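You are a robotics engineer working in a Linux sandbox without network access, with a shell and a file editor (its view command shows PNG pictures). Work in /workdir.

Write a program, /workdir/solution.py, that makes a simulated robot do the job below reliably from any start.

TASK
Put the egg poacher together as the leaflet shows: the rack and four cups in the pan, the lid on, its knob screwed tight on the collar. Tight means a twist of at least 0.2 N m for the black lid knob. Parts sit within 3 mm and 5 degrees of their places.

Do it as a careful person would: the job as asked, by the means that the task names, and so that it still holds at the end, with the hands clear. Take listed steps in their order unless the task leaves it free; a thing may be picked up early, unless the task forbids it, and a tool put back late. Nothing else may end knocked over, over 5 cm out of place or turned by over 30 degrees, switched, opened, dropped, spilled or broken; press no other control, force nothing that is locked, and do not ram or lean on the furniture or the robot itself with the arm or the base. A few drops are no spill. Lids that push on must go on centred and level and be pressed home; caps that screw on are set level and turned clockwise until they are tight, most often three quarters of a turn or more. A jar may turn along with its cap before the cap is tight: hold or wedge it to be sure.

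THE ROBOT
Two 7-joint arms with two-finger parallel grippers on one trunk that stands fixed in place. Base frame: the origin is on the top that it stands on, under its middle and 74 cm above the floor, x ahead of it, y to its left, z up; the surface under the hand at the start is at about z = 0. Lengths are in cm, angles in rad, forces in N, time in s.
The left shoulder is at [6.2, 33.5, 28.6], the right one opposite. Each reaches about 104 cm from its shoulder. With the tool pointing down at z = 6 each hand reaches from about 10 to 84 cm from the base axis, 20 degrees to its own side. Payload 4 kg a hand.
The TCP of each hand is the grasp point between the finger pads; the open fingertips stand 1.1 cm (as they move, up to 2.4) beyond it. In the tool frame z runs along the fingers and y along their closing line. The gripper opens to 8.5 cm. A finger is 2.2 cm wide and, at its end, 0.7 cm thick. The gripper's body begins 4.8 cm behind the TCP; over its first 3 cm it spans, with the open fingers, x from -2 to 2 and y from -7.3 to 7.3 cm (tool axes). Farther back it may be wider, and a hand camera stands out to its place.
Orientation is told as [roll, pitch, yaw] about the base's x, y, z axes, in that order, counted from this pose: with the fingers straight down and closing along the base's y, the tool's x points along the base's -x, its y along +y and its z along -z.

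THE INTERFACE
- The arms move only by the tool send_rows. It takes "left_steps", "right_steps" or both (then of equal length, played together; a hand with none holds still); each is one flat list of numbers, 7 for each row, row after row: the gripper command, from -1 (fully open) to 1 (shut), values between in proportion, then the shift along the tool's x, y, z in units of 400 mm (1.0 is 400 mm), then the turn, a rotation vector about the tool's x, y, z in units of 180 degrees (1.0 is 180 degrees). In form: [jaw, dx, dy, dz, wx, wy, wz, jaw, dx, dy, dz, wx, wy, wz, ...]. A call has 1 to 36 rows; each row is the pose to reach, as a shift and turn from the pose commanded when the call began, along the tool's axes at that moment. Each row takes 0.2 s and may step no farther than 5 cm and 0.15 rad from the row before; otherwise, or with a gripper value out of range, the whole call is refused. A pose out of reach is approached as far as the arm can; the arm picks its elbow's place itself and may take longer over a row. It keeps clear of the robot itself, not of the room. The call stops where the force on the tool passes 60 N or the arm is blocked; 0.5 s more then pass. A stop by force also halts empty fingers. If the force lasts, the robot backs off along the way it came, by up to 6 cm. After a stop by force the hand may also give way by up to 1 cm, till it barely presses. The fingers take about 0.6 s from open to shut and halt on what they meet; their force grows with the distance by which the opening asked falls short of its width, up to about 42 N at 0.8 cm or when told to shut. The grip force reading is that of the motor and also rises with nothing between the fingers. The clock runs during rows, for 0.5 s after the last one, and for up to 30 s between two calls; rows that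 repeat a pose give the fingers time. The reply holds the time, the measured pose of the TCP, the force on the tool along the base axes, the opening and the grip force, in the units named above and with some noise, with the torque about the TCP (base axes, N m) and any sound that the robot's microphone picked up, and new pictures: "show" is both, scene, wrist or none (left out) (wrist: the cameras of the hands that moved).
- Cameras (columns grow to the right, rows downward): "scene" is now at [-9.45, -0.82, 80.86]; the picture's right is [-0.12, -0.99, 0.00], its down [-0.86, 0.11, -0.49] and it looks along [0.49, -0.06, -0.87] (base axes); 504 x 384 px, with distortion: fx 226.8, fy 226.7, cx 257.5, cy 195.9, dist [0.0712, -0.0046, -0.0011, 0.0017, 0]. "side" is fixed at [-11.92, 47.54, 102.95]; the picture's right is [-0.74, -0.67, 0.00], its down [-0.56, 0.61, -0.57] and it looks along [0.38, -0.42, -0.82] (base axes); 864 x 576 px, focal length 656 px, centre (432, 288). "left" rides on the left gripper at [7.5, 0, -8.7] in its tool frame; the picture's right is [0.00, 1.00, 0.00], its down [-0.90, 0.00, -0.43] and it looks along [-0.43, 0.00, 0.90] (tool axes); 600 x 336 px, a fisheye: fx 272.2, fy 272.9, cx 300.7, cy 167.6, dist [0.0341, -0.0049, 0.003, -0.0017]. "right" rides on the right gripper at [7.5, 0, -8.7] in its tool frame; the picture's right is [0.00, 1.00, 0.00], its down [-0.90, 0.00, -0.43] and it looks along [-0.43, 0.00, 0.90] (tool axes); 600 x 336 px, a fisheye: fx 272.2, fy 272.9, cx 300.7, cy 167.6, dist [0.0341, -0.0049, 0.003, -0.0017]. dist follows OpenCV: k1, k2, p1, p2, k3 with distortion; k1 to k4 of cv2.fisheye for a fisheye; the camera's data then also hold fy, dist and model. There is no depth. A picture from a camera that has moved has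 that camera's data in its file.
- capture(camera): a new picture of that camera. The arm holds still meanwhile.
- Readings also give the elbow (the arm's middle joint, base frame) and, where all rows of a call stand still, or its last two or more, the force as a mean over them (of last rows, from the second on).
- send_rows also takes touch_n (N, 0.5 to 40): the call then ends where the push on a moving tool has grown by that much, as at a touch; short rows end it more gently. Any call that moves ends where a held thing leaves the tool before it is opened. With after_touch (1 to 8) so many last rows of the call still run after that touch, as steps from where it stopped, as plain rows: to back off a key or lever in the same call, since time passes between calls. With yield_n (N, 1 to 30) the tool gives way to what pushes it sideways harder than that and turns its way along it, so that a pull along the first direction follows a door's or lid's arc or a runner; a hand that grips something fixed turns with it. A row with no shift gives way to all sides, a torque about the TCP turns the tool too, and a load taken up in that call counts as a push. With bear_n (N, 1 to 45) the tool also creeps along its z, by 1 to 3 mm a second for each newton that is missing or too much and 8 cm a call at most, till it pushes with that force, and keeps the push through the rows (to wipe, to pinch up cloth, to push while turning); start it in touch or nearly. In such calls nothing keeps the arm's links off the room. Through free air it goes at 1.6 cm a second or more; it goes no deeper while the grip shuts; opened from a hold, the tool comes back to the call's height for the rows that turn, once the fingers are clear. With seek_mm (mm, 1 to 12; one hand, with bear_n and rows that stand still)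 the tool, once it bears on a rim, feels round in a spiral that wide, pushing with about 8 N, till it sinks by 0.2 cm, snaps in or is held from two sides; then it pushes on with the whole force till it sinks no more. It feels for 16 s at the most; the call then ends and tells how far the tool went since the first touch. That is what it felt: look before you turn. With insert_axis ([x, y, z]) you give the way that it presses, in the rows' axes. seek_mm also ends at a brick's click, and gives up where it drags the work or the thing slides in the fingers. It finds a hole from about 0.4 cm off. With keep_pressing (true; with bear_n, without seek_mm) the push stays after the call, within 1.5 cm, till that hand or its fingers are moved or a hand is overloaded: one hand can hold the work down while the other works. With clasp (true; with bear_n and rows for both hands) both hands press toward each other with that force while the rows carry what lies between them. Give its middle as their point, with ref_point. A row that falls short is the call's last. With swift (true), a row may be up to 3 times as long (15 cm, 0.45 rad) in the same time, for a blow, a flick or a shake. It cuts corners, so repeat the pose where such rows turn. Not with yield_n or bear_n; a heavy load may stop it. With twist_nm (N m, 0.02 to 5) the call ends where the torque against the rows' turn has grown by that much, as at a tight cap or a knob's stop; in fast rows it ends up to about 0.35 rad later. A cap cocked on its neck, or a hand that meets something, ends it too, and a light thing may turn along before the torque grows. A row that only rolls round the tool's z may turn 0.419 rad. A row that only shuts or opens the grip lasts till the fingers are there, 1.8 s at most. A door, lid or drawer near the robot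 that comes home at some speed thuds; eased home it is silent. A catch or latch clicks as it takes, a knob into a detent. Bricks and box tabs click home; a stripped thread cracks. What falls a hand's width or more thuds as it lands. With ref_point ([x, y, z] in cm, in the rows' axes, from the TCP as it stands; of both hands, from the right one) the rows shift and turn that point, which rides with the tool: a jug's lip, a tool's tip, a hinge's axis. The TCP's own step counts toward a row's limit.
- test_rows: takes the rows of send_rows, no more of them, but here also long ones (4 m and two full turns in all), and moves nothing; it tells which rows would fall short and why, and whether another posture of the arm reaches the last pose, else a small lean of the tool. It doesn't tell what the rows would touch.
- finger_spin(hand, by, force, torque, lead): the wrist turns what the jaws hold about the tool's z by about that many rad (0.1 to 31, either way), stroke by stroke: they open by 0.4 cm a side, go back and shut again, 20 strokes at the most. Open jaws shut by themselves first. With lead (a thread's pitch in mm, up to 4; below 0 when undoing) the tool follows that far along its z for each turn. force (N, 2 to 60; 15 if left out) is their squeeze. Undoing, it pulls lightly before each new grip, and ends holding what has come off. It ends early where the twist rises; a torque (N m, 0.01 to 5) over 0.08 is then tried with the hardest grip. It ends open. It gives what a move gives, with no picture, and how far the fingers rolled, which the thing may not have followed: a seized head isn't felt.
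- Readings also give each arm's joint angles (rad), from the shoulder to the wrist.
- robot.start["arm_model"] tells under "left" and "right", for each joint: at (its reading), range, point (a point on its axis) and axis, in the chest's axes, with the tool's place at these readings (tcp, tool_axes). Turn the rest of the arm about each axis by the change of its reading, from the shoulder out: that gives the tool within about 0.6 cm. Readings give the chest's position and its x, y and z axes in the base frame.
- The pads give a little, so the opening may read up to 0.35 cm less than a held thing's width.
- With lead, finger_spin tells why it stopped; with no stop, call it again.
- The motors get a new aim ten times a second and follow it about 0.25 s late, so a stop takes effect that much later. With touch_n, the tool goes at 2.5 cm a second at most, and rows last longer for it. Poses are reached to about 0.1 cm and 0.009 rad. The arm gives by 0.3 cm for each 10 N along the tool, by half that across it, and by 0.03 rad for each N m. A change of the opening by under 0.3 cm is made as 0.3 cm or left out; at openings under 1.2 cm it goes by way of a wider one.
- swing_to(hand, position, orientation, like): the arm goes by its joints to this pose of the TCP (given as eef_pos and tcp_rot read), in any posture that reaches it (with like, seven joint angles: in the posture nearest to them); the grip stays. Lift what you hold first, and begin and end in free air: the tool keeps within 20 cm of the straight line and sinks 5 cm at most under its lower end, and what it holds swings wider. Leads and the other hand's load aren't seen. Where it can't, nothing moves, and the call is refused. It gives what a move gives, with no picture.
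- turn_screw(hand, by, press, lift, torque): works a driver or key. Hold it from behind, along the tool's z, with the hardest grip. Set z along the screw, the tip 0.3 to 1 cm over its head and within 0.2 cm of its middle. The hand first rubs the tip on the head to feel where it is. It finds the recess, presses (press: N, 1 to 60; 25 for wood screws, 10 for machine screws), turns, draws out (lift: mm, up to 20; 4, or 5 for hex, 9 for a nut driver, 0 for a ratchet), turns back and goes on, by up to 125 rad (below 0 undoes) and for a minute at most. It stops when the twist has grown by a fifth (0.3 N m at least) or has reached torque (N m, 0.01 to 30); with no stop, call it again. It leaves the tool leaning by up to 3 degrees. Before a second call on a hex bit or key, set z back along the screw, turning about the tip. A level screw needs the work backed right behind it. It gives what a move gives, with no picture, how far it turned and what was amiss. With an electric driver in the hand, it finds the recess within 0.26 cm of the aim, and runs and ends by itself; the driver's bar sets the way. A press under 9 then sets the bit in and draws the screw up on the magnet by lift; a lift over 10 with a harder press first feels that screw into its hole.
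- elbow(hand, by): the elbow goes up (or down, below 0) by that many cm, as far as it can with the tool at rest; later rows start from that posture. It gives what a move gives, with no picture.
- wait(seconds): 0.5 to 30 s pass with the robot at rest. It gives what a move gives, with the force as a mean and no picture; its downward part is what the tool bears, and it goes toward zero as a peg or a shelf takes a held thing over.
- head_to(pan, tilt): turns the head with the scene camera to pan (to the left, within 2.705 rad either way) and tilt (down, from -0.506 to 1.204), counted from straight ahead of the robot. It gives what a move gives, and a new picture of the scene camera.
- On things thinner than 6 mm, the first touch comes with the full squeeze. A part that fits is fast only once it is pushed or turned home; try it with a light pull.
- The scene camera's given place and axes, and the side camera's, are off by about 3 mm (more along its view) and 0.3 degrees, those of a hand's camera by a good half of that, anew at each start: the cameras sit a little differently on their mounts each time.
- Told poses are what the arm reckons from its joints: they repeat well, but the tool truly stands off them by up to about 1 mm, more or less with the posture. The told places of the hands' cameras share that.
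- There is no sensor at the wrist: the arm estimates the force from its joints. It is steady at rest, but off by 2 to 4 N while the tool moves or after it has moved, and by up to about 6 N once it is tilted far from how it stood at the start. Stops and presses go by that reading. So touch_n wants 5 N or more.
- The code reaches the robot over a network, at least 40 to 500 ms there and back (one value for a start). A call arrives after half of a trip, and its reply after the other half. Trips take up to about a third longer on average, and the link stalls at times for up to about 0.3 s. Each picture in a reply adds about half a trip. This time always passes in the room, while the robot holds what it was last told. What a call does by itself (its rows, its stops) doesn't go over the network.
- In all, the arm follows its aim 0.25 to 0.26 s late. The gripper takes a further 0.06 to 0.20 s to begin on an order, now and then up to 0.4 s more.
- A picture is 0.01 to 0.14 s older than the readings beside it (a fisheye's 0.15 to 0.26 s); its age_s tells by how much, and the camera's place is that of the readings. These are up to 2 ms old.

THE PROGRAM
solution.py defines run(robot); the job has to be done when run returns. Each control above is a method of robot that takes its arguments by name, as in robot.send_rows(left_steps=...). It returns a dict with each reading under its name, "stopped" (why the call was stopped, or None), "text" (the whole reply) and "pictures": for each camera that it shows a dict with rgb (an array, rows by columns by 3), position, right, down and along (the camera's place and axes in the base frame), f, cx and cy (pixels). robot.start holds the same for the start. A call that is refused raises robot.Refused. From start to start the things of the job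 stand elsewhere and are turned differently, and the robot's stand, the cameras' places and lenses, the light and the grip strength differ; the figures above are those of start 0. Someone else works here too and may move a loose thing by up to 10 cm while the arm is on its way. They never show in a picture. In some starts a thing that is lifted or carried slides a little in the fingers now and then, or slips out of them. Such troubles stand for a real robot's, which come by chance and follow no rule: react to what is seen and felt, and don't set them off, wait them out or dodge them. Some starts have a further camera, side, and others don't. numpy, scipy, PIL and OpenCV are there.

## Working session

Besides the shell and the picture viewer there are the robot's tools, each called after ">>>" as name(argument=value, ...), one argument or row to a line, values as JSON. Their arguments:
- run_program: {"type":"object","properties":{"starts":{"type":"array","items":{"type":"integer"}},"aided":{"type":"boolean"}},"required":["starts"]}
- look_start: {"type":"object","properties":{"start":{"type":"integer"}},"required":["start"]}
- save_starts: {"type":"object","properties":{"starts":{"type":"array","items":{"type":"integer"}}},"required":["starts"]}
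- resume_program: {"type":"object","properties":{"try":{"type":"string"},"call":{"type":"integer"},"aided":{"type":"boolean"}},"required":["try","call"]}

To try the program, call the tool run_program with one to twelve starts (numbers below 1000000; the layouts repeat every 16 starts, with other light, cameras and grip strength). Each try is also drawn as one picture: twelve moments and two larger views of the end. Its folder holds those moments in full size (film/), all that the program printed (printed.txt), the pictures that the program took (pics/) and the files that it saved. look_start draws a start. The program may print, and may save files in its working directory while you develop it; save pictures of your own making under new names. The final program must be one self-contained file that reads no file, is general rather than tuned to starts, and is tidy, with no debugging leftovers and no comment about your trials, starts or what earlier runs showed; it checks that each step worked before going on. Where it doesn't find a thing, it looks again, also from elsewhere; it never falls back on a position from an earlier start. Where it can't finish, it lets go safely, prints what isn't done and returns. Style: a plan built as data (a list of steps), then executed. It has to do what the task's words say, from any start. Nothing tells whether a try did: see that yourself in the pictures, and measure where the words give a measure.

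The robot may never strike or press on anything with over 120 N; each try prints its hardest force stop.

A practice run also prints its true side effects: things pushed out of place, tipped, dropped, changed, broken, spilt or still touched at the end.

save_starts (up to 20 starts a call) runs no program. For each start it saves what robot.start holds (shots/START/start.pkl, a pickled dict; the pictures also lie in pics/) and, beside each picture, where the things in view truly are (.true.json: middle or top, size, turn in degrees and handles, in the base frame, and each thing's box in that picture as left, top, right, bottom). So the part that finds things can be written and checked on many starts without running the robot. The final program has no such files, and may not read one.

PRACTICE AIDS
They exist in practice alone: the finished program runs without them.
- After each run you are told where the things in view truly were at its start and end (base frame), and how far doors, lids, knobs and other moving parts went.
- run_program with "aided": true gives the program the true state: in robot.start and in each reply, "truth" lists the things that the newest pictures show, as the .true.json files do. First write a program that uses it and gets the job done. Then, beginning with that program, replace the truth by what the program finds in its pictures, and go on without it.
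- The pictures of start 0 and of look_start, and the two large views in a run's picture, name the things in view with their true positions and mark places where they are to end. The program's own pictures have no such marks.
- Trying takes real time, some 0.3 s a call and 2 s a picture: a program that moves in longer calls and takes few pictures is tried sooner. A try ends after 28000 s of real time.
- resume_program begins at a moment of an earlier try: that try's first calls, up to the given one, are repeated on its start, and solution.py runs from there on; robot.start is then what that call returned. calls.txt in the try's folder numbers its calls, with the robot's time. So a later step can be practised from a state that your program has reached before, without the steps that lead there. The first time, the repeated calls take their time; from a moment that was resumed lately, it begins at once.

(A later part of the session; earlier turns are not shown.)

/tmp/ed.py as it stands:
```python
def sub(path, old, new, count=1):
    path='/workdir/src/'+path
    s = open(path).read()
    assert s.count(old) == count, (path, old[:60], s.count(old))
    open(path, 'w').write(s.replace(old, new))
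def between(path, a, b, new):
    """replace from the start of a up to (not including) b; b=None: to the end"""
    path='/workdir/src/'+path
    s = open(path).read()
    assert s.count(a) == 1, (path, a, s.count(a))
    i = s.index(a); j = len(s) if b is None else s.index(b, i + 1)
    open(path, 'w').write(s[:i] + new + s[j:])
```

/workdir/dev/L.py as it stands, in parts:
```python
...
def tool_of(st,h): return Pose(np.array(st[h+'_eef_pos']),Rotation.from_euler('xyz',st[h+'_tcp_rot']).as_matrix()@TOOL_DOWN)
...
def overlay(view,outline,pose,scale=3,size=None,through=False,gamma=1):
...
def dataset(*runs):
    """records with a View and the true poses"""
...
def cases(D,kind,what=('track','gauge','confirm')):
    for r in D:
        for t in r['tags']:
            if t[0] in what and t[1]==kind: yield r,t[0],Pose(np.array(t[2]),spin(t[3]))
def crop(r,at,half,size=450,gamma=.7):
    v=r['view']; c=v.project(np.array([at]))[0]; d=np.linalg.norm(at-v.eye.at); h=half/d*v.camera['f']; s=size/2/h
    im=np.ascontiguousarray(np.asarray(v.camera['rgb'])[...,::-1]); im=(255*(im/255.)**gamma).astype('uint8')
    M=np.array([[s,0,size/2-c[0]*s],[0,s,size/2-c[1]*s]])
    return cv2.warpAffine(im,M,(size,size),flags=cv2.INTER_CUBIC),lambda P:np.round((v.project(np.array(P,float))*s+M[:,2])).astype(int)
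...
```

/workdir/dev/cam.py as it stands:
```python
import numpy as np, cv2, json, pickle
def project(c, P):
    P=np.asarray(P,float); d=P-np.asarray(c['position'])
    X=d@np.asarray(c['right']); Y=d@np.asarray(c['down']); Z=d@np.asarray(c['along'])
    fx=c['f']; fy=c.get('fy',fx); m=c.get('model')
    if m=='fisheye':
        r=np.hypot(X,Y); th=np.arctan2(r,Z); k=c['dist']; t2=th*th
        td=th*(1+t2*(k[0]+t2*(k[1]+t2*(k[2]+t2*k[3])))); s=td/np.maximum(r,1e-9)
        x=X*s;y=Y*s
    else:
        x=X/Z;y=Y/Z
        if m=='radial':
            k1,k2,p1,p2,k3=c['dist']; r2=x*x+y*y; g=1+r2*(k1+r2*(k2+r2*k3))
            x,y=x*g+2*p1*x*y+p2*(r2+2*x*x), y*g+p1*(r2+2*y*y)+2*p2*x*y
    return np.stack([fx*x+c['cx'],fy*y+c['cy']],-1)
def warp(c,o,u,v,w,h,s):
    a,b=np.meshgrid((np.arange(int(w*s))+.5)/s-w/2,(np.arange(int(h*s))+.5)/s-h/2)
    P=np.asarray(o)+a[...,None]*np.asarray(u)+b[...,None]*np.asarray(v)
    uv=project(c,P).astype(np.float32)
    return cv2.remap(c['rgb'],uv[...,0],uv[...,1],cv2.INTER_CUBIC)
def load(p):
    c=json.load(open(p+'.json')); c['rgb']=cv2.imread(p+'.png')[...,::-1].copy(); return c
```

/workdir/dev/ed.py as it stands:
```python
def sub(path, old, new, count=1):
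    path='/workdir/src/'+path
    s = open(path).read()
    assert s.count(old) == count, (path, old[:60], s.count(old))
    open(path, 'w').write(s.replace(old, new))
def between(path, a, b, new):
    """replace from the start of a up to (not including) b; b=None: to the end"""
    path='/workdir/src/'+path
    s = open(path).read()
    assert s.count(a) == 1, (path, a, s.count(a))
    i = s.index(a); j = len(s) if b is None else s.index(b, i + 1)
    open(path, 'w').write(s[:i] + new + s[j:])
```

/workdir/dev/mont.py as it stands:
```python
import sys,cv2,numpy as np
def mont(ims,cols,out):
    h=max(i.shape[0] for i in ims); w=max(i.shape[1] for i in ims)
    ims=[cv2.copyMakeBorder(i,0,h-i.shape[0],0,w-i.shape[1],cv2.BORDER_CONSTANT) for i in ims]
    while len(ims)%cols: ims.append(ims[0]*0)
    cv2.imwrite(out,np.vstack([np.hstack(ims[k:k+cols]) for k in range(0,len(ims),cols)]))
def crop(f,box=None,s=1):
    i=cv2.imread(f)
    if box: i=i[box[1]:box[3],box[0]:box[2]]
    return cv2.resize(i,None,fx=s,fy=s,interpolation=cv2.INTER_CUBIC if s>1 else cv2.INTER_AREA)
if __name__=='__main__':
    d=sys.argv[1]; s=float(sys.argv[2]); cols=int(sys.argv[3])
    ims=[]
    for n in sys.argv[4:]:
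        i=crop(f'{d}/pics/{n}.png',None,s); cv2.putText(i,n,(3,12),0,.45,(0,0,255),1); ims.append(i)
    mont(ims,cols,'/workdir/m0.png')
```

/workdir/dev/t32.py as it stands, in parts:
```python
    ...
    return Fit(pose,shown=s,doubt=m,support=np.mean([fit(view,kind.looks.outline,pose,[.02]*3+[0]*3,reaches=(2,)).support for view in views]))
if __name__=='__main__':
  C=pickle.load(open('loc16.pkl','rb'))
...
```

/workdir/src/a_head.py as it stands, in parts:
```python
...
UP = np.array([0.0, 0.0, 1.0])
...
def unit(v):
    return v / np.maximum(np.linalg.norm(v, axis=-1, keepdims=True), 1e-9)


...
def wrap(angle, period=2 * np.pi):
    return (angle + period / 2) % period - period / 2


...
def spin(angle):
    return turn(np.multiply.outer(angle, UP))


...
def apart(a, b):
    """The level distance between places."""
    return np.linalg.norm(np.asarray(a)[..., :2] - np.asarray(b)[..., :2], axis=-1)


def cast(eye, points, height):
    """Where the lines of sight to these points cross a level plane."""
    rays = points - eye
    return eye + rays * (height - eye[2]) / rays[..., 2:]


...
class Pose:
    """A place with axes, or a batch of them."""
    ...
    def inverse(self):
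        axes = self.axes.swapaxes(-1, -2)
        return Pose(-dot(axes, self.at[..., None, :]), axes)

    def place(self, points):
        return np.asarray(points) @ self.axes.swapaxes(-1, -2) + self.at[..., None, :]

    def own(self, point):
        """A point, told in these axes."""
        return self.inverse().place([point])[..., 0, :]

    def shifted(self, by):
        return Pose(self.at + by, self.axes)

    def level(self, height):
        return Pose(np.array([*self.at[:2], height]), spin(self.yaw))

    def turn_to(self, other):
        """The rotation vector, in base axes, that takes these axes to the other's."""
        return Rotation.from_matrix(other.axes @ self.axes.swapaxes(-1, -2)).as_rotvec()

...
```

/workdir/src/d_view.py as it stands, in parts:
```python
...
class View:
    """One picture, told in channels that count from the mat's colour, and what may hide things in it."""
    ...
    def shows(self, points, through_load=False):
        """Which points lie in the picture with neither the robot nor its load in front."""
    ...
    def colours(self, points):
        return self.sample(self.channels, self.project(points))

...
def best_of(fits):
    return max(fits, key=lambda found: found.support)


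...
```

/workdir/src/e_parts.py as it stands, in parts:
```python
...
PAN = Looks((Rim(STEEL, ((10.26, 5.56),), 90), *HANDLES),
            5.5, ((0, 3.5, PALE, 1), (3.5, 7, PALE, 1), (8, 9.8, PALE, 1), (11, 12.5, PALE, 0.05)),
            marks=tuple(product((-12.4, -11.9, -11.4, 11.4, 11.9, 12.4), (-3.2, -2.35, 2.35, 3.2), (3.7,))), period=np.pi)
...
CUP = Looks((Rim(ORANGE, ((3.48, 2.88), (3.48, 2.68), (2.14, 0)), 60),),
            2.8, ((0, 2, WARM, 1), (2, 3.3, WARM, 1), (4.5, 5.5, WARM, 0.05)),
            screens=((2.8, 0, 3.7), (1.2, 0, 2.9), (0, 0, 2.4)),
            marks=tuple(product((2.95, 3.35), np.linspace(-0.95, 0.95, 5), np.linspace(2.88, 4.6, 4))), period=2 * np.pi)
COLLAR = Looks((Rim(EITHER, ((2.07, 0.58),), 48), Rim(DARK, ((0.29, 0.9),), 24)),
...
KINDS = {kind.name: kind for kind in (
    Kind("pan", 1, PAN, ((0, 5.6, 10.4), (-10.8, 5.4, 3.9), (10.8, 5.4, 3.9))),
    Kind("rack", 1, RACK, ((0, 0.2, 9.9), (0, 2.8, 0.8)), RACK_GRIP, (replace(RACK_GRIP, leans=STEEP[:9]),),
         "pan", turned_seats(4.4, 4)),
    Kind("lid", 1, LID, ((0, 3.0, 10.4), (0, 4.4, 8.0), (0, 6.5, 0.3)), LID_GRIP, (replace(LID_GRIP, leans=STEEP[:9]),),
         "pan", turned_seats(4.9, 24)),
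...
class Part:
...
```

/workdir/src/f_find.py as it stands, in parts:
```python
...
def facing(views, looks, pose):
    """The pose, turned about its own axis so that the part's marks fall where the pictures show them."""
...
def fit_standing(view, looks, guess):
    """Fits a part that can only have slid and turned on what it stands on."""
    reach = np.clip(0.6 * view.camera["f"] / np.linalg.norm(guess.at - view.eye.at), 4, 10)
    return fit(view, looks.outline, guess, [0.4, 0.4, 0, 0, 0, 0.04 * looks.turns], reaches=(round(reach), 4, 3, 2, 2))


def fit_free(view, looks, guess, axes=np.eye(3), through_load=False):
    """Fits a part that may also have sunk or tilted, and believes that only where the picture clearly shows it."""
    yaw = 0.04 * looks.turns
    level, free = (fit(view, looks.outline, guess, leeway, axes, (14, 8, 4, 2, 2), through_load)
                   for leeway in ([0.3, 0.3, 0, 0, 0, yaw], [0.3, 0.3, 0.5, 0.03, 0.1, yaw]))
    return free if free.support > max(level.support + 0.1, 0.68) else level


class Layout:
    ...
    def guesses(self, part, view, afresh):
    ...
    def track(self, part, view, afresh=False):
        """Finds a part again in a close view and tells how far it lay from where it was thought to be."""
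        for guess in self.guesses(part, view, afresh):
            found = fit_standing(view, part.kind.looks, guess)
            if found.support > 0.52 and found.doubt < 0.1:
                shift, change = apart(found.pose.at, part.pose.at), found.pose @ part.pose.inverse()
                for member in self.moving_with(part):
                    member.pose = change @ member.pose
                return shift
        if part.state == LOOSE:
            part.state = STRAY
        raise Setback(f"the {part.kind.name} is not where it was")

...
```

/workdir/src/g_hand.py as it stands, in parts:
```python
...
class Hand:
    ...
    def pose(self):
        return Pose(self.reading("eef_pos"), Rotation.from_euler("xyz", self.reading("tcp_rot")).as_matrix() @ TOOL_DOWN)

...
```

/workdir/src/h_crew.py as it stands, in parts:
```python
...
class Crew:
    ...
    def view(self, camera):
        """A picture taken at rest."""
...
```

```bash
cd /workdir/runs && sed -n '478,492p;505,530p' 016_start19/log.txt | cut -c1-200; echo; grep -n -A30 "set cup 2" 016_start26/log.txt | grep -v "^.*swing" | cut -c1-200 | head -40;  grep -B6 -A2 "sits askew" 016_start25/log.txt | cut -c1-200
```

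```text
695 1692.6 send_ l 2  [32.02, -10.62, 13.71] [0.003, 0.004, 0.873] w 0.44 29.5 F [-1.0, -0.1, -1.7] Mz -0.21  
    gauge cup true [ 34.4 -12.6   8.2] belief-true [ 0.03 -0.05 -0.05] yaw -0.2 tilt 0.1 / 0 moved [-0.01  0.01  0.  ] fits (0.67 0.66 0.02)
    track pan true [ 38.4 -16.    0. ] belief-true [-0.04 -0.    0.  ] yaw -0.1 tilt 0.0 / 0 moved [-0.13  0.04  0.  ] fits (0.86 0.80 0.02)
698 1695.7 send_ l 1  [31.84, -10.48, 13.74] [0.003, 0.004, 0.873] w 0.44 29.9 F [-0.7, 0.2, -1.8] Mz -0.3  
700 1703.3 send_ l 27 {'touch_n': 6.0} [31.9, -10.47, 7.67] [0.003, 0.004, 0.873] w 0.44 29.5 F [-3.3, 1.9, -0.3] Mz -0.12 stopped in row 27 (left hand): the force on the tool changed by as much as wa
    lowered [ 34.31 -12.52   2.1 ] tilt 0.00 short -0.03
701 1705.1 send_ l 1  [31.9, -10.43, 7.64] [0.003, 0.004, 0.873] w 1.27 0.0 F [-2.8, 1.3, -0.5] Mz -0.01  
702 1706.8 send_ l 4  [31.93, -10.49, 10.19] [0.002, 0.004, 0.873] w 1.27 0.0 F [-2.1, -1.1, -1.2] Mz -0.13  
703 1708.1 send_ l 2  [31.92, -10.38, 13.64] [0.002, 0.004, 0.873] w 1.27 0.1 F [-1.3, 1.4, -0.7] Mz 0.0  
    confirm cup true [ 34.3 -12.5   2.1] belief-true [ 0.01 -0.02  0.  ] yaw -0.6 tilt 0.0 / 0 moved [-0.01 -0.01  0.02] fits (0.92 0.98 0.02)
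===== see that all four cups sit in the rack 1709.5
706 1712.8 swing l 0.01  [35.88, -17.48, 27.63] [-0.001, 0.0, 0.522] w 1.27 0.1 F [-1.4, 0.3, 0.0] Mz 0.0  
    track pan true [ 38.4 -16.    0. ] belief-true [ 0.05 -0.    0.  ] yaw 0.1 tilt 0.0 / 0 moved [0.09 0.   0.  ] fits (0.82 0.29 0.05) (0.82 0.68 0.03)
!!!!! SETBACK the cup sits askew
    confirm cup true [ 42.6 -19.2   2.1] belief-true [-0.09 -0.56  0.01] yaw -1.8 tilt 0.0 / 0 moved [0. 0. 0.] fits (1.00 0.67 0.09)
725 1762.0 send_ r 3  [44.91, -21.33, 10.42] [-0.005, -0.005, -2.352] w 0.44 29.6 F [1.0, -1.0, -1.5] Mz 0.08  
    took cup grip 0.45 reads 0.44 29.6 lean 0.01 tilt 0.01
726 1763.6 send_ r 3  [44.94, -21.33, 17.46] [-0.005, -0.007, -2.351] w 0.44 30.2 F [-0.9, 2.0, -3.1] Mz -0.05  
727 1766.6 swing r 0.02  [26.65, 1.37, 16.94] [0.0, 0.0, -2.096] w 0.44 29.8 F [0.2, -2.1, -2.1] Mz 0.02  
728 1770.9 send_ r 17 {'touch_n': 10.0} [26.74, 1.45, 8.61] [0.0, 0.0, -2.096] w 0.44 29.6 F [0.8, 1.4, 0.9] Mz 0.15  
729 1772.0 send_ r 1  [26.73, 1.42, 8.65] [0.001, -0.005, -2.096] w 0.44 30.0 F [-0.4, -0.1, 0.0] Mz 0.08  
731 1776.8 send_ r 13 {'touch_n': 6.0} [26.75, 1.44, 6.23] [0.0, 0.0, -2.096] w 0.44 29.7 F [-1.3, -0.9, 0.5] Mz 0.1 stopped in row 13 (right hand): the force on the tool changed by as much as was ask
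    lowered [24.  3.  0.] tilt 0.00 short 0.10
732 1778.1 send_ r 1  [26.75, 1.45, 6.22] [0.0, 0.0, -2.096] w 1.27 0.2 F [-1.2, -0.7, 0.0] Mz 0.11  
733 1779.8 send_ r 4  [26.74, 1.4, 8.75] [0.0, 0.0, -2.096] w 1.27 0.1 F [-0.5, -0.5, -2.3] Mz -0.02  
734 1781.1 send_ r 2  [26.76, 1.43, 13.35] [0.0, 0.002, -2.096] w 1.27 0.1 F [0.7, 0.4, -1.7] Mz 0.09  
735 1784.4 swing r 0.01  [46.51, -20.64, 25.85] [-0.002, -0.302, 2.618] w 1.27 0.2 F [-3.1, 1.4, -1.1] Mz -0.07  
!!!!! SETBACK the pan is not where it was
    track pan true [ 38.4 -16.    0. ] belief-true [0.07 0.05 0.  ] yaw 1.0 tilt 0.0 / 0 moved [0. 0. 0.] fits (0.90 0.14 0.35) (0.93 0.13 0.34)
738 1790.3 swing r 0.03  [24.03, 7.04, 15.76] [0.003, -0.304, -1.567] w 1.27 0.0 F [2.5, -0.2, 0.5] Mz -0.14  
    track cup true [24.1  3.1  0. ] belief-true [-0.05  0.01  0.  ] yaw -8.1 tilt 0.0 / 0 moved [0.   0.07 0.  ] fits (1.00 0.93 0.02)
741 1795.1 swing r 0.02  [26.51, 1.18, 16.45] [0.0, -0.002, -2.236] w 1.27 0.1 F [-1.0, 0.5, -0.3] Mz 0.04  
742 1796.4 send_ r 1  [26.53, 1.17, 16.43] [0.0, -0.004, -2.234] w 2.2 0.0 F [-0.9, 0.6, -0.3] Mz 0.04  
743 1797.9 send_ r 3  [26.57, 1.18, 9.45] [-0.002, 0.0, -2.234] w 2.2 0.0 F [-1.5, -1.2, 0.5] Mz 0.05  
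    track cup true [24.1  3.1  0. ] belief-true [0.01 0.02 0.  ] yaw -8.1 tilt 0.0 / 0 moved [0.06 0.01 0.  ] fits (0.87 1.00 0.02)
746 1801.0 send_ r 1  [26.56, 1.2, 8.49] [-0.002, 0.0, -2.234] w 2.2 0.1 F [-1.2, 1.6, -1.1] Mz 0.05  
747 1803.1 send_ r 6 {'touch_n': 8.0} [26.56, 1.12, 5.59] [0.003, 0.0, -2.241] w 2.2 0.1 F [-1.1, -0.8, 0.0] Mz 0.13  
748 1804.6 send_ r 1  [26.58, 1.14, 5.64] [0.003, 0.002, -2.241] w 0.44 29.1 F [-0.4, -0.7, 0.2] Mz 0.11  
749 1806.2 send_ r 3  [26.58, 1.21, 7.65] [0.003, 0.002, -2.241] w 0.44 29.9 F [1.7, 1.4, -2.7] Mz 0.02  
    took cup grip 0.45 reads 0.44 29.9 lean 0.00 tilt 0.00
    gauge cup true [24.4  3.5  2. ] belief-true [ 0.06 -0.07  0.01] yaw -0.1 tilt 0.0 / 0 moved [0.35 0.24 0.  ] fits (0.68 0.98 0.01)

163:===== set cup 2 into the rack 372.9
165-    track cup true [ 27.  -33.4   0. ] belief-true [ 0.   -0.02  0.  ] yaw -28.8 tilt 0.0 / 0 moved [ 0.14 -0.21  0.  ] fits (1.00 1.00 0.03)
169-197 388.2 send_ l 1  [29.98, -34.26, 16.21] [0.0, 0.15, 1.21] w 2.16 0.0 F [-0.6, -1.0, -0.8] Mz -0.21  
170-198 389.8 send_ l 3  [30.07, -34.26, 9.57] [0.0, 0.148, 1.21] w 2.16 0.0 F [0.8, -1.5, -1.8] Mz -0.08  
171-    track cup true [ 27.  -33.4   0. ] belief-true [-0.1  -0.02  0.  ] yaw -28.8 tilt 0.0 / 0 moved [-0.1 -0.   0. ] fits (0.83 0.90 0.02)
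172-201 392.6 send_ l 1  [29.99, -34.34, 8.64] [-0.002, 0.15, 1.201] w 2.16 0.1 F [0.4, -2.6, -0.7] Mz -0.27  
173-202 394.6 send_ l 6 {'touch_n': 8.0} [29.88, -34.24, 5.68] [0.0, 0.148, 1.211] w 2.16 0.0 F [-1.3, -2.5, -0.2] Mz -0.11  
174-203 395.9 send_ l 1  [29.89, -34.26, 5.7] [0.0, 0.15, 1.209] w 0.44 21.8 F [-1.3, -2.2, -0.1] Mz -0.11  
175-204 397.3 send_ l 3  [29.9, -34.24, 7.68] [0.0, 0.148, 1.209] w 0.44 21.8 F [-1.1, -2.0, -1.2] Mz -0.16  
176-    took cup grip 0.45 reads 0.44 21.8 lean 0.15 tilt 0.00
177-    gauge cup true [ 27.5 -31.8   2. ] belief-true [-0.58 -1.59 -0.02] yaw -1.8 tilt 0.1 / 0 moved [0. 0. 0.] fits (0.65 0.05 0.11)
178-207 400.5 send_ l 3  [29.88, -34.27, 16.15] [0.0, 0.148, 1.211] w 0.44 21.6 F [0.0, -2.8, -1.2] Mz -0.16  
180-209 405.4 send_ l 2  [41.12, -4.4, 13.72] [0.002, 0.148, 2.37] w 0.44 22.3 F [0.5, -1.3, 0.3] Mz -0.12  
181-    gauge cup true [37.9 -5.7  8.1] belief-true [ 1.24 -1.11 -0.07] yaw -1.3 tilt 0.2 / 0 moved [0. 0. 0.] fits (0.61 0.08 0.16)
182-    track pan true [ 35.4 -10.6   0. ] belief-true [-0.12 -0.14  0.  ] yaw -0.3 tilt 0.0 / 0 moved [-0.21 -0.15  0.  ] fits (0.66 0.80 0.03)
183-212 408.2 send_ l 1  [41.01, -4.63, 13.76] [0.002, 0.148, 2.351] w 0.44 21.5 F [1.5, -1.1, -0.4] Mz -0.2  
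184-214 413.7 send_ l 27 {'touch_n': 6.0} [41.13, -4.61, 10.3] [-0.005, 0.155, 2.351] w 0.44 22.2 F [0.4, -1.6, -0.6] Mz -0.06 stopped in row 17 (left hand): the force on the tool changed by as much a
185-    lowered [39.05 -7.01  2.1 ] tilt 0.00 short 2.50
186-!!!!! SETBACK the cup came to rest +2.5 cm off its seat's height
187-215 415.1 send_ l 3  [41.11, -4.6, 16.95] [-0.005, 0.155, 2.351] w 0.44 21.9 F [-0.8, -2.4, 0.1] Mz -0.19  
188-216 416.3 send_ l 2  [41.01, -4.65, 13.78] [0.002, 0.15, 2.351] w 0.44 21.2 F [-0.8, -1.1, -0.5] Mz -0.11  
189-    gauge cup true [37.8 -5.8  8.2] belief-true [ 1.2  -1.23 -0.11] yaw -1.4 tilt 0.1 / 3 moved [0. 0. 0.] fits (0.58 0.06 0.17)
190-    track pan true [ 35.4 -10.6   0. ] belief-true [-0.14 -0.15  0.  ] yaw -0.3 tilt 0.0 / 0 moved [-0.02 -0.01  0.  ] fits (0.66 0.81 0.03)
191-219 419.1 send_ l 1  [41.02, -4.64, 13.8] [0.002, 0.15, 2.351] w 0.44 22.0 F [-0.6, -0.9, -1.2] Mz -0.11  
192-221 424.7 send_ l 27 {'touch_n': 6.0} [41.07, -4.65, 10.22] [-0.005, 0.145, 2.351] w 0.44 21.1 F [-0.2, -3.4, -1.6] Mz -0.01 stopped in row 17 (left hand): the force on the tool changed by as much
193-    lowered [39.03 -7.02  2.1 ] tilt 0.00 short 2.42
456 970.0 send_ l 1  [38.61, -7.29, 14.5] [-0.005, 0.168, 1.148] w 4.17 39.7 F [0.6, 2.4, 2.2] Mz 0.1  
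458 975.2 send_ l 15 {'touch_n': 6.0} [38.6, -7.34, 11.72] [-0.003, 0.173, 1.142] w 4.17 39.9 F [1.3, 2.2, 1.1] Mz 0.02 stopped in row 15 (left hand): the force on the tool changed by as much as was a
    lowered [38.47 -7.62  9.3 ] tilt 0.00 short 0.21
459 976.5 send_ l 1  [38.62, -7.28, 11.74] [-0.003, 0.173, 1.142] w 5.24 0.1 F [0.6, 1.4, 1.3] Mz 0.06  
460 978.2 send_ l 4  [38.63, -7.27, 14.21] [-0.005, 0.173, 1.142] w 5.24 0.1 F [0.3, -0.2, 2.8] Mz -0.07  
461 979.5 send_ l 2  [38.64, -7.29, 17.58] [-0.005, 0.173, 1.142] w 5.24 0.1 F [-0.6, 0.8, -0.5] Mz 0.06  
!!!!! SETBACK the collar sits askew
    confirm collar true [38.4  -7.7   9.35] belief-true [ 0.07  0.08 -0.05] yaw 0.0 tilt 0.1 / 0 moved [-0.01  0.07 -0.21] fits (1.00 0.90 0.06)
464 984.2 swing l 0.03  [35.08, -13.5, 20.65] [0.0, -0.299, 1.042] w 5.24 0.1 F [0.0, 0.1, 0.1] Mz 0.27  
```

```bash
cd /workdir/dev && cat > t37.py <<'EOF'
from L import *
D=dataset('016_start19'); ims=[]
for r,w,p in cases(D,'pan'):
    if r['n']>700:
        f=fit_standing(r['view'],PAN,p); print(r['n'],r['cam'],p.at,'%.2f %.2f %.2f'%(f.shown,f.support,f.doubt),f.pose.at-p.at,[ (t['centre'],t['tilt']) for k,t in r['true'] if k=='pan'])
        ims.append(overlay(r['view'],PAN.outline,p,size=480))
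cv2.imwrite('../m0.png',np.vstack([np.hstack(ims[:3]),np.hstack(ims[3:6])]))
EOF
python3 t37.py; sed -n '531,560p' ../runs/016_start19/log.txt | grep -E "track|!!" | cut -c1-200
```

```text
708 left [ 38.4 -16.    0. ] 0.82 0.98 0.02 [ 0.03 -0.01  0.  ] [([38.4, -16.0, 2.8], 0)]
718 right [ 38.4 -16.    0. ] 0.88 0.99 0.02 [-0.1  -0.11  0.  ] [([38.4, -16.0, 2.8], 0)]
737 right [ 38.4 -16.    0. ] 0.98 0.95 0.03 [0.16 0.02 0.  ] [([38.4, -16.0, 2.8], 0)]
756 right [ 38.4 -16.    0. ] 0.72 0.84 0.02 [0.07 0.02 0.  ] [([38.4, -16.0, 2.8], 0)]
768 right [ 38.4 -16.    0. ] 0.97 0.97 0.03 [ 0.01 -0.04  0.  ] [([38.4, -16.0, 2.8], 0)]
787 right [ 38.4 -16.    0. ] 0.77 0.84 0.02 [0.09 0.01 0.  ] [([38.4, -16.0, 2.8], 0)]
792 right [ 38.4 -16.    0. ] 0.77 0.87 0.02 [0.1  0.03 0.  ] [([38.4, -16.0, 2.8], 0)]
804 right [ 38.4 -16.    0. ] 1.00 0.97 0.03 [0.18 0.03 0.  ] [([38.4, -16.0, 2.8], 0)]
823 right [ 38.4 -16.    0. ] 0.77 0.86 0.02 [0.07 0.02 0.  ] [([38.4, -16.0, 2.8], 0)]
828 right [ 38.4 -16.    0. ] 0.77 0.82 0.02 [0.1  0.03 0.  ] [([38.4, -16.0, 2.8], 0)]
840 right [ 38.4 -16.    0. ] 0.99 0.91 0.03 [0.17 0.04 0.  ] [([38.4, -16.0, 2.8], 0)]
859 right [ 38.4 -16.    0. ] 0.75 0.85 0.02 [0.11 0.03 0.  ] [([38.4, -16.0, 2.8], 0)]
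864 right [ 38.4 -16.    0. ] 0.75 0.84 0.02 [0.1 0.  0. ] [([38.4, -16.0, 2.8], 0)]
!!!!! SETBACK the pan is not where it was
    track pan true [ 38.4 -16.    0. ] belief-true [0.07 0.05 0.  ] yaw 1.0 tilt 0.0 / 0 moved [0. 0. 0.] fits (0.66 0.32 0.05) (0.49 0.20 0.32)
!!!!! SETBACK the pan is not where it was
    track pan true [ 38.4 -16.    0. ] belief-true [0.07 0.05 0.  ] yaw 1.0 tilt 0.0 / 0 moved [0. 0. 0.] fits (0.77 0.17 0.35) (0.75 0.18 0.34)
    track cup true [24.  3.  0.] belief-true [0.05 0.03 0.  ] yaw 3.3 tilt 0.0 / 0 moved [0.01 0.02 0.  ] fits (1.00 1.00 0.02)
    track cup true [24.  3.  0.] belief-true [0.   0.01 0.  ] yaw 3.3 tilt 0.0 / 0 moved [-0.05 -0.02  0.  ] fits (0.87 0.96 0.02)
```

View /workdir/m0.png

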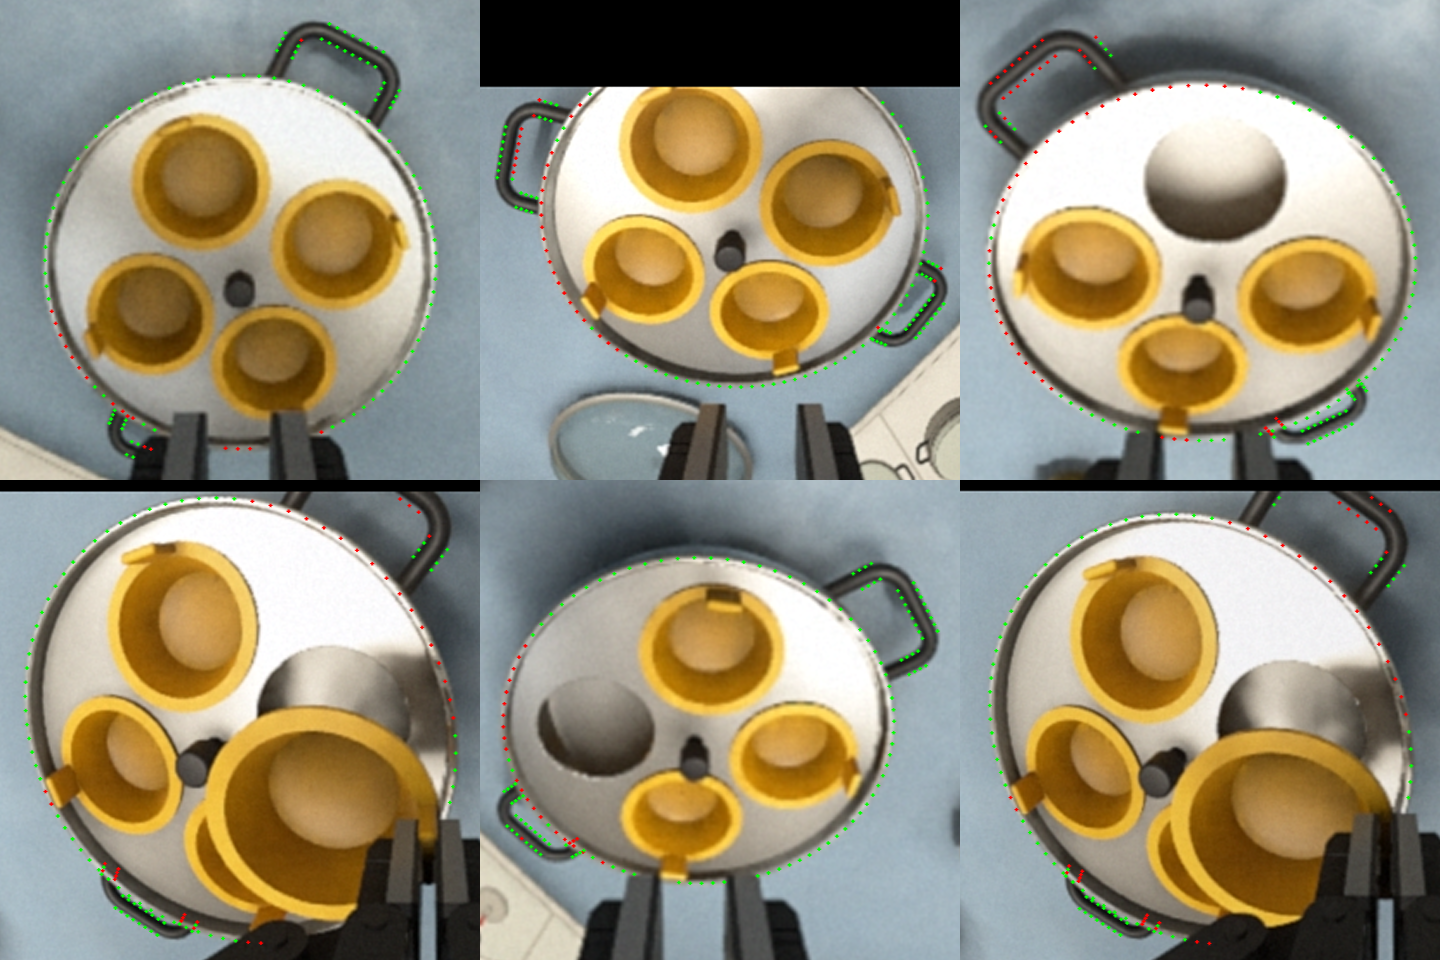

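```bash
cd /workdir/dev && python3 - <<'EOF'
from L import *
p=Pose(np.array([38.,-16,0]),spin(.7))
for i in range(40):
    f=Pose(p.at,spin(.003)@p.axes); p=(f@p.inverse())@p
    if i%8==7: print(i,np.linalg.det(p.axes)-1,end=' | ')
from ed import *
sub('f_find.py',"member.pose = change @ member.pose","member.pose = (change @ member.pose).level(member.pose.at[2])")
EOF
cat > mkface.py <<'EOF'
from L import *
out=[]
for run in sorted(glob.glob('../runs/01[456]_*')):
    run=run.split('/')[-1]
    try: D=dataset(run)
    except Exception as e: print(run,e); continue
    for r,w,p in cases(D,'cup',('track',)):
        t=min((t for k,t in r['true'] if k=='cup'),key=lambda t:apart(t['centre'],p.at))
        if t['tilt']<3 and abs(p.at[2])<.3:
            v=r['view']; out.append(dict(run=run,n=r['n'],at=p.at,yaw=np.radians(t['yaw']),pic={**r['pic'],'rgb':cv2.imencode('.png',r['pic']['rgb'])[1]},balls=v.balls,eye=v.eye.at))
pickle.dump(out,open('face.pkl','wb')); print(len(out))
EOF
python3 mkface.py
cat > t38.py <<'EOF'
from L import *
def load_face():
    for c in pickle.load(open('face.pkl','rb')):
        v=View({**c['pic'],'rgb':cv2.imdecode(c['pic']['rgb'],1)},c['balls']); v.eye=Pose(c['eye'],v.eye.axes)
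        yield c,v
if __name__=='__main__':
  E=[];ims=[]
  for i,(c,v) in enumerate(load_face()):
    close=np.linalg.norm(v.eye.at-c['at'])<21
    f=fit_standing(v,CUP,Pose(c['at']))
    e0=np.degrees(wrap(facing([v],CUP,Pose(np.round(c['at']*2)/2)).yaw-c['yaw'])); e=np.degrees(wrap(facing([v],CUP,f.pose).yaw-c['yaw'])); E.append((close,e0,e))
    if max(abs(e),abs(e0))>14 and not close:
        im=crop({'view':v},c['at']+2.8*UP,5,240)[0]; cv2.putText(im,'%d %.0f %.0f'%(i,e0,e),(3,15),0,.55,(0,0,255),2); ims.append(im)
  E=np.array(E)
  for c in(0,1):
    x=np.abs(E[E[:,0]==c,1:]); print(c,len(x),np.percentile(x,[50,90,97],axis=0).T,(x>12).sum(0))
  ims=(ims+[ims[0]*0]*12)[:12]; cv2.imwrite('../m0.png',np.vstack([np.hstack(ims[:6]),np.hstack(ims[6:])]))
EOF
python3 t38.py
```

```text
7 -1.4266365866433262e-12 | 15 -9.36044342036979e-09 | 23 -6.141198487286115e-05 | 31 -0.33164539831117823 | 39 -1.0 | 357
0 173 [[ 3.52 14.62 27.26]
 [ 2.47  6.49  8.32]] [21  3]
1 184 [[ 5.49 30.21 41.15]
 [ 3.23  9.95 27.79]] [59 15]
```

View /workdir/m0.png

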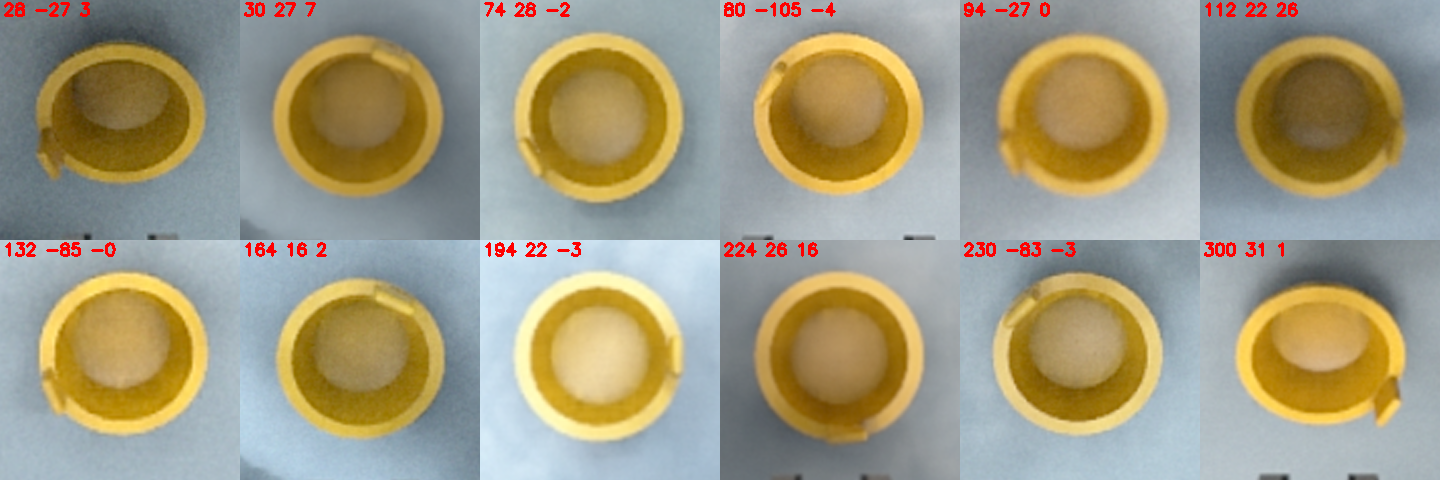

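```bash
cd /workdir/dev && cat > t39.py <<'EOF'
from t38 import *
S=[]
for c,v in load_face():
    if np.linalg.norm(v.eye.at-c['at'])>=21: S.append((c,v,fit_standing(v,CUP,Pose(c['at'])).pose))
sl=np.array([np.degrees(np.arctan2(apart(v.eye.at,c['at']),v.eye.at[2]-3)) for c,v,p in S]); print(np.histogram(sl,[0,10,20,30,40,60])[0])
def fac(view,marks,pose,d=.14,cap=.3,step=.04):
    turns=spin(np.arange(-np.pi,np.pi,step)); marks=np.array(marks)@turns.swapaxes(1,2)
    flat=cast(pose.own(view.eye.at),marks,marks[...,2].min())
    b,a=(pose.place(flat+way*unit(np.cross(UP,flat))) for way in(-d,d))
    seen=view.shows(b)&view.shows(a)
    ch=np.minimum(np.linalg.norm(view.colours(a)-view.colours(b),axis=-1),cap)*seen
    return Pose(pose.at,pose.axes@turns[(ch.sum(1)/(seen.sum(1)+.3*seen.shape[1])).argmax()])
def ev(name,marks,**k):
    e=np.abs([np.degrees(wrap(fac(v,marks,p,**k).yaw-c['yaw'])) for c,v,p in S])
    print(name,k,np.percentile(e,[50,90,97,100]),(e>8).sum(),(e>12).sum(),[round(e[(sl>=a)&(sl<b)].max(initial=0)) for a,b in((0,10),(10,20),(20,30),(30,60))])
ev('now',CUP.marks)
Z=np.linspace(2.88,4.6,4)
for w in (.8,.9,1.):
    ev(f'ends{w}',tuple(product((2.95,3.15,3.35),(-w,w),Z)))
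for d in(.08,.2):
  for cap in (.15,.3,.6): ev('ends.9',tuple(product((2.95,3.15,3.35),(-.9,.9),Z)),d=d,cap=cap)
ev('mix',tuple(product((2.95,3.35),(-.9,-.9,0,.9,.9),Z)))
ev('mix2',(*product((2.95,3.15,3.35),(-.9,.9),Z),*product((2.95,3.35),(-.45,0,.45),(4.6,))))
EOF
python3 t39.py
```

```text
[21 77  8 55 12]
now {} [ 2.47  6.49  8.32 26.42] 7 3 [16, 26, 5, 10]
ends0.8 {} [ 1.26  3.7   6.05 23.36] 1 1 [3, 23, 2, 7]
ends0.9 {} [ 1.12  4.48  6.58 10.01] 2 0 [5, 8, 5, 10]
ends1.0 {} [ 1.54  5.85  7.97 41.97] 5 2 [8, 8, 5, 42]
ends.9 {'d': 0.08, 'cap': 0.15} [ 1.23  5.84  8.43 32.26] 8 2 [5, 9, 5, 32]
ends.9 {'d': 0.08, 'cap': 0.3} [ 1.05  3.41  5.48 25.65] 2 1 [5, 26, 2, 6]
ends.9 {'d': 0.08, 'cap': 0.6} [ 1.03  2.81  5.44 28.65] 4 4 [29, 28, 2, 12]
ends.9 {'d': 0.2, 'cap': 0.15} [ 1.79  6.93 12.17 42.56] 14 6 [3, 43, 3, 13]
ends.9 {'d': 0.2, 'cap': 0.3} [ 1.27  5.1   8.42 31.1 ] 8 2 [3, 10, 5, 31]
ends.9 {'d': 0.2, 'cap': 0.6} [ 1.12  3.79  5.55 10.43] 3 0 [3, 8, 5, 10]
mix {} [ 1.52  6.6   9.82 11.15] 10 0 [8, 11, 5, 11]
mix2 {} [ 1.27  4.32  6.02 10.01] 2 0 [5, 8, 5, 10]
```

```bash
cd /workdir/dev && python3 - <<'EOF'
from ed import *
sub('e_parts.py',"marks=tuple(product((2.95, 3.35), np.linspace(-0.95, 0.95, 5), np.linspace(2.88, 4.6, 4))), period=2 * np.pi)",
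 "marks=tuple(product((2.95, 3.15, 3.35), (-0.88, 0.88), np.linspace(2.88, 4.6, 4))), period=2 * np.pi)")
sub('f_find.py',"""                shift, change = apart(found.pose.at, part.pose.at), found.pose @ part.pose.inverse()
""","""                pose = facing([view], looks, found.pose) if afresh and not looks.turns else found.pose
                shift, change = apart(pose.at, part.pose.at), pose @ part.pose.inverse()
""")
sub('f_find.py',"""        for guess in self.guesses(part, view, afresh):
            found = fit_standing(view, part.kind.looks, guess)
""","""        looks = part.kind.looks
        for guess in self.guesses(part, view, afresh):
            found = fit_standing(view, looks, guess)
""")
EOF
cat > mkconf.py <<'EOF'
from L import *
out=[]
for run in sorted(glob.glob('../runs/01[456]_*')):
    run=run.split('/')[-1]; D=dataset(run)
    for kind in KINDS:
      for r,w,p in cases(D,kind,('confirm','gauge')):
        t=min((t for k,t in r['true'] if k==kind),key=lambda t:apart(t['centre'],p.at)); v=r['view']
        out.append(dict(run=run,n=r['n'],what=w,kind=kind,at=p.at,yaw=p.yaw,tilt=t['tilt'],pic={**r['pic'],'rgb':cv2.imencode('.png',r['pic']['rgb'])[1]},balls=v.balls,eye=v.eye.at,
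            tool=(lambda t:(t.at,t.axes))(tool_of(r['state'],r['cam'])),held=v.held and (v.held.pose.at,v.held.pose.axes)))
pickle.dump(out,open('conf.pkl','wb')); print(len(out))
EOF
python3 mkconf.py
cat > t40.py <<'EOF'
from L import *
def load_conf(what):
    for c in pickle.load(open('conf.pkl','rb')):
      if c['what']==what:
        v=View({**c['pic'],'rgb':cv2.imdecode(c['pic']['rgb'],1)},c['balls']); v.eye=Pose(c['eye'],v.eye.axes)
        if c['held']: v.held=Part(KINDS[c['kind']],Pose(*c['held']))
        yield c,v
if __name__=='__main__':
  R={}; rng=np.random.default_rng(0)
  for c,v in load_conf('confirm'):
    for k in range(3):
        p=Pose(c['at']+rng.normal(0,.09,3),spin(c['yaw'])); f=fit_free(v,KINDS[c['kind']].looks,p)
        x=(f.support,np.linalg.norm(f.pose.at-p.at),np.linalg.norm(p.turn_to(f.pose))); R.setdefault(c['kind'],[]).append(x)
        if x[0]<.55 or x[1]>.45 or x[2]>.07: print(c['run'],c['n'],c['kind'],c['at'],c['tilt'],np.round(x,2),f.pose.at-p.at)
  for k,x in R.items(): print(k,len(x),np.percentile(x,[0,5,50,95,100],axis=0).T.round(2).tolist())
EOF
python3 t40.py
```

```text
777
015_start56 381 cup [32.   3.7  2.1] 0 [0.98 0.49 0.  ] [-0.    0.49  0.  ]
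016_start25 463 collar [38.4  -7.7   9.35] 0 [0.9  0.52 0.04] [0.12 0.1  0.49]
rack 90 [[0.62, 0.76, 0.88, 0.97, 0.99], [0.01, 0.03, 0.14, 0.27, 0.41], [0.0, 0.0, 0.0, 0.01, 0.01]]
lid 69 [[0.67, 0.73, 0.86, 0.91, 0.92], [0.01, 0.03, 0.13, 0.3, 0.35], [0.0, 0.0, 0.0, 0.0, 0.01]]
cup 438 [[0.85, 0.92, 0.96, 1.0, 1.0], [0.0, 0.05, 0.13, 0.28, 0.49], [0.0, 0.0, 0.0, 0.0, 0.01]]
collar 72 [[0.72, 0.78, 0.9, 0.96, 0.96], [0.02, 0.03, 0.13, 0.3, 0.52], [0.0, 0.0, 0.0, 0.0, 0.04]]
knob 66 [[0.9, 0.92, 1.0, 1.0, 1.0], [0.02, 0.06, 0.17, 0.39, 0.43], [0.0, 0.0, 0.0, 0.02, 0.05]]
```

```bash
cd /workdir/dev && cat > t41.py <<'EOF'
from t40 import *
R={}
for c,v in load_conf('gauge'):
    if not v.held: continue
    L=KINDS[c['kind']].looks; ax=c['tool'][1]; p=v.held.pose
    f=fit_free(v,L,p,ax,True)
    g=best_of(fit_free(v,L,p.shifted(s*ax[:,0]),ax,True) for s in(0,-.8,.8,-1.6,1.6))
    x=(f.support,apart(f.pose.at,c['at']),g.support,apart(g.pose.at,c['at'])); R.setdefault(c['kind'],[]).append(x)
    if x[0]<.55 or x[1]>.35 or x[3]>.35: print(c['run'],c['n'],c['kind'],c['at'],c['tilt'],np.round(x,2))
for k,x in R.items(): print(k,len(x),np.percentile(x,[0,5,50,95,100],axis=0).T.round(2).tolist())
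EOF
python3 t41.py
```

```text
014_start12 249 lid [35.5   9.5   8.05] 0 [0.55 0.07 0.6  0.06]
014_start12 89 cup [14.6  0.9  1.9] 0 [0.76 0.08 0.82 0.39]
014_start3 191 lid [ 37.9  -16.6    7.85] 0 [0.42 0.13 0.44 0.13]
015_start58 123 cup [ 31.5 -14.4   6.9] 6 [0.38 0.33 0.9  0.19]
015_start62 146 cup [ 43.1 -17.7   6.9] 5 [0.33 0.47 0.91 0.24]
016_start18 266 cup [43.  -5.8  7.9] 1 [0.97 0.46 0.97 0.46]
016_start22 526 knob [ 38.9 -21.    2. ] 0 [0.87 0.38 0.88 0.36]
016_start23 175 cup [26.7  3.3  8. ] 0 [0.84 0.05 0.95 0.35]
016_start25 425 lid [38.4  -7.9   7.75] 0 [0.41 0.13 0.79 0.1 ]
016_start26 206 cup [ 27.5 -31.8   2. ] 0 [0.05 1.83 0.93 0.2 ]
016_start26 211 cup [37.9 -5.7  8.1] 0 [0.11 1.54 0.84 0.23]
016_start26 218 cup [37.8 -5.8  8.2] 3 [0.05 1.44 0.93 0.28]
016_start26 225 cup [37.8 -5.8  8.2] 6 [0.1  2.15 0.94 0.26]
rack 73 [[0.8, 0.83, 0.93, 0.97, 0.98], [0.0, 0.01, 0.08, 0.15, 0.19], [0.81, 0.83, 0.94, 0.97, 0.98], [0.0, 0.01, 0.08, 0.15, 0.19]]
lid 48 [[0.41, 0.56, 0.82, 0.93, 0.96], [0.04, 0.04, 0.11, 0.17, 0.2], [0.44, 0.63, 0.83, 0.93, 0.96], [0.03, 0.04, 0.1, 0.17, 0.2]]
cup 298 [[0.05, 0.76, 0.97, 1.0, 1.0], [0.0, 0.03, 0.1, 0.22, 2.15], [0.66, 0.8, 0.98, 1.0, 1.0], [0.0, 0.03, 0.1, 0.23, 0.46]]
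collar 54 [[0.8, 0.85, 0.96, 1.0, 1.0], [0.01, 0.02, 0.08, 0.15, 0.19], [0.8, 0.85, 0.96, 1.0, 1.0], [0.0, 0.02, 0.08, 0.15, 0.19]]
knob 59 [[0.68, 0.75, 0.89, 1.0, 1.0], [0.02, 0.05, 0.1, 0.24, 0.38], [0.68, 0.76, 0.9, 1.0, 1.0], [0.02, 0.05, 0.13, 0.26, 0.36]]
```

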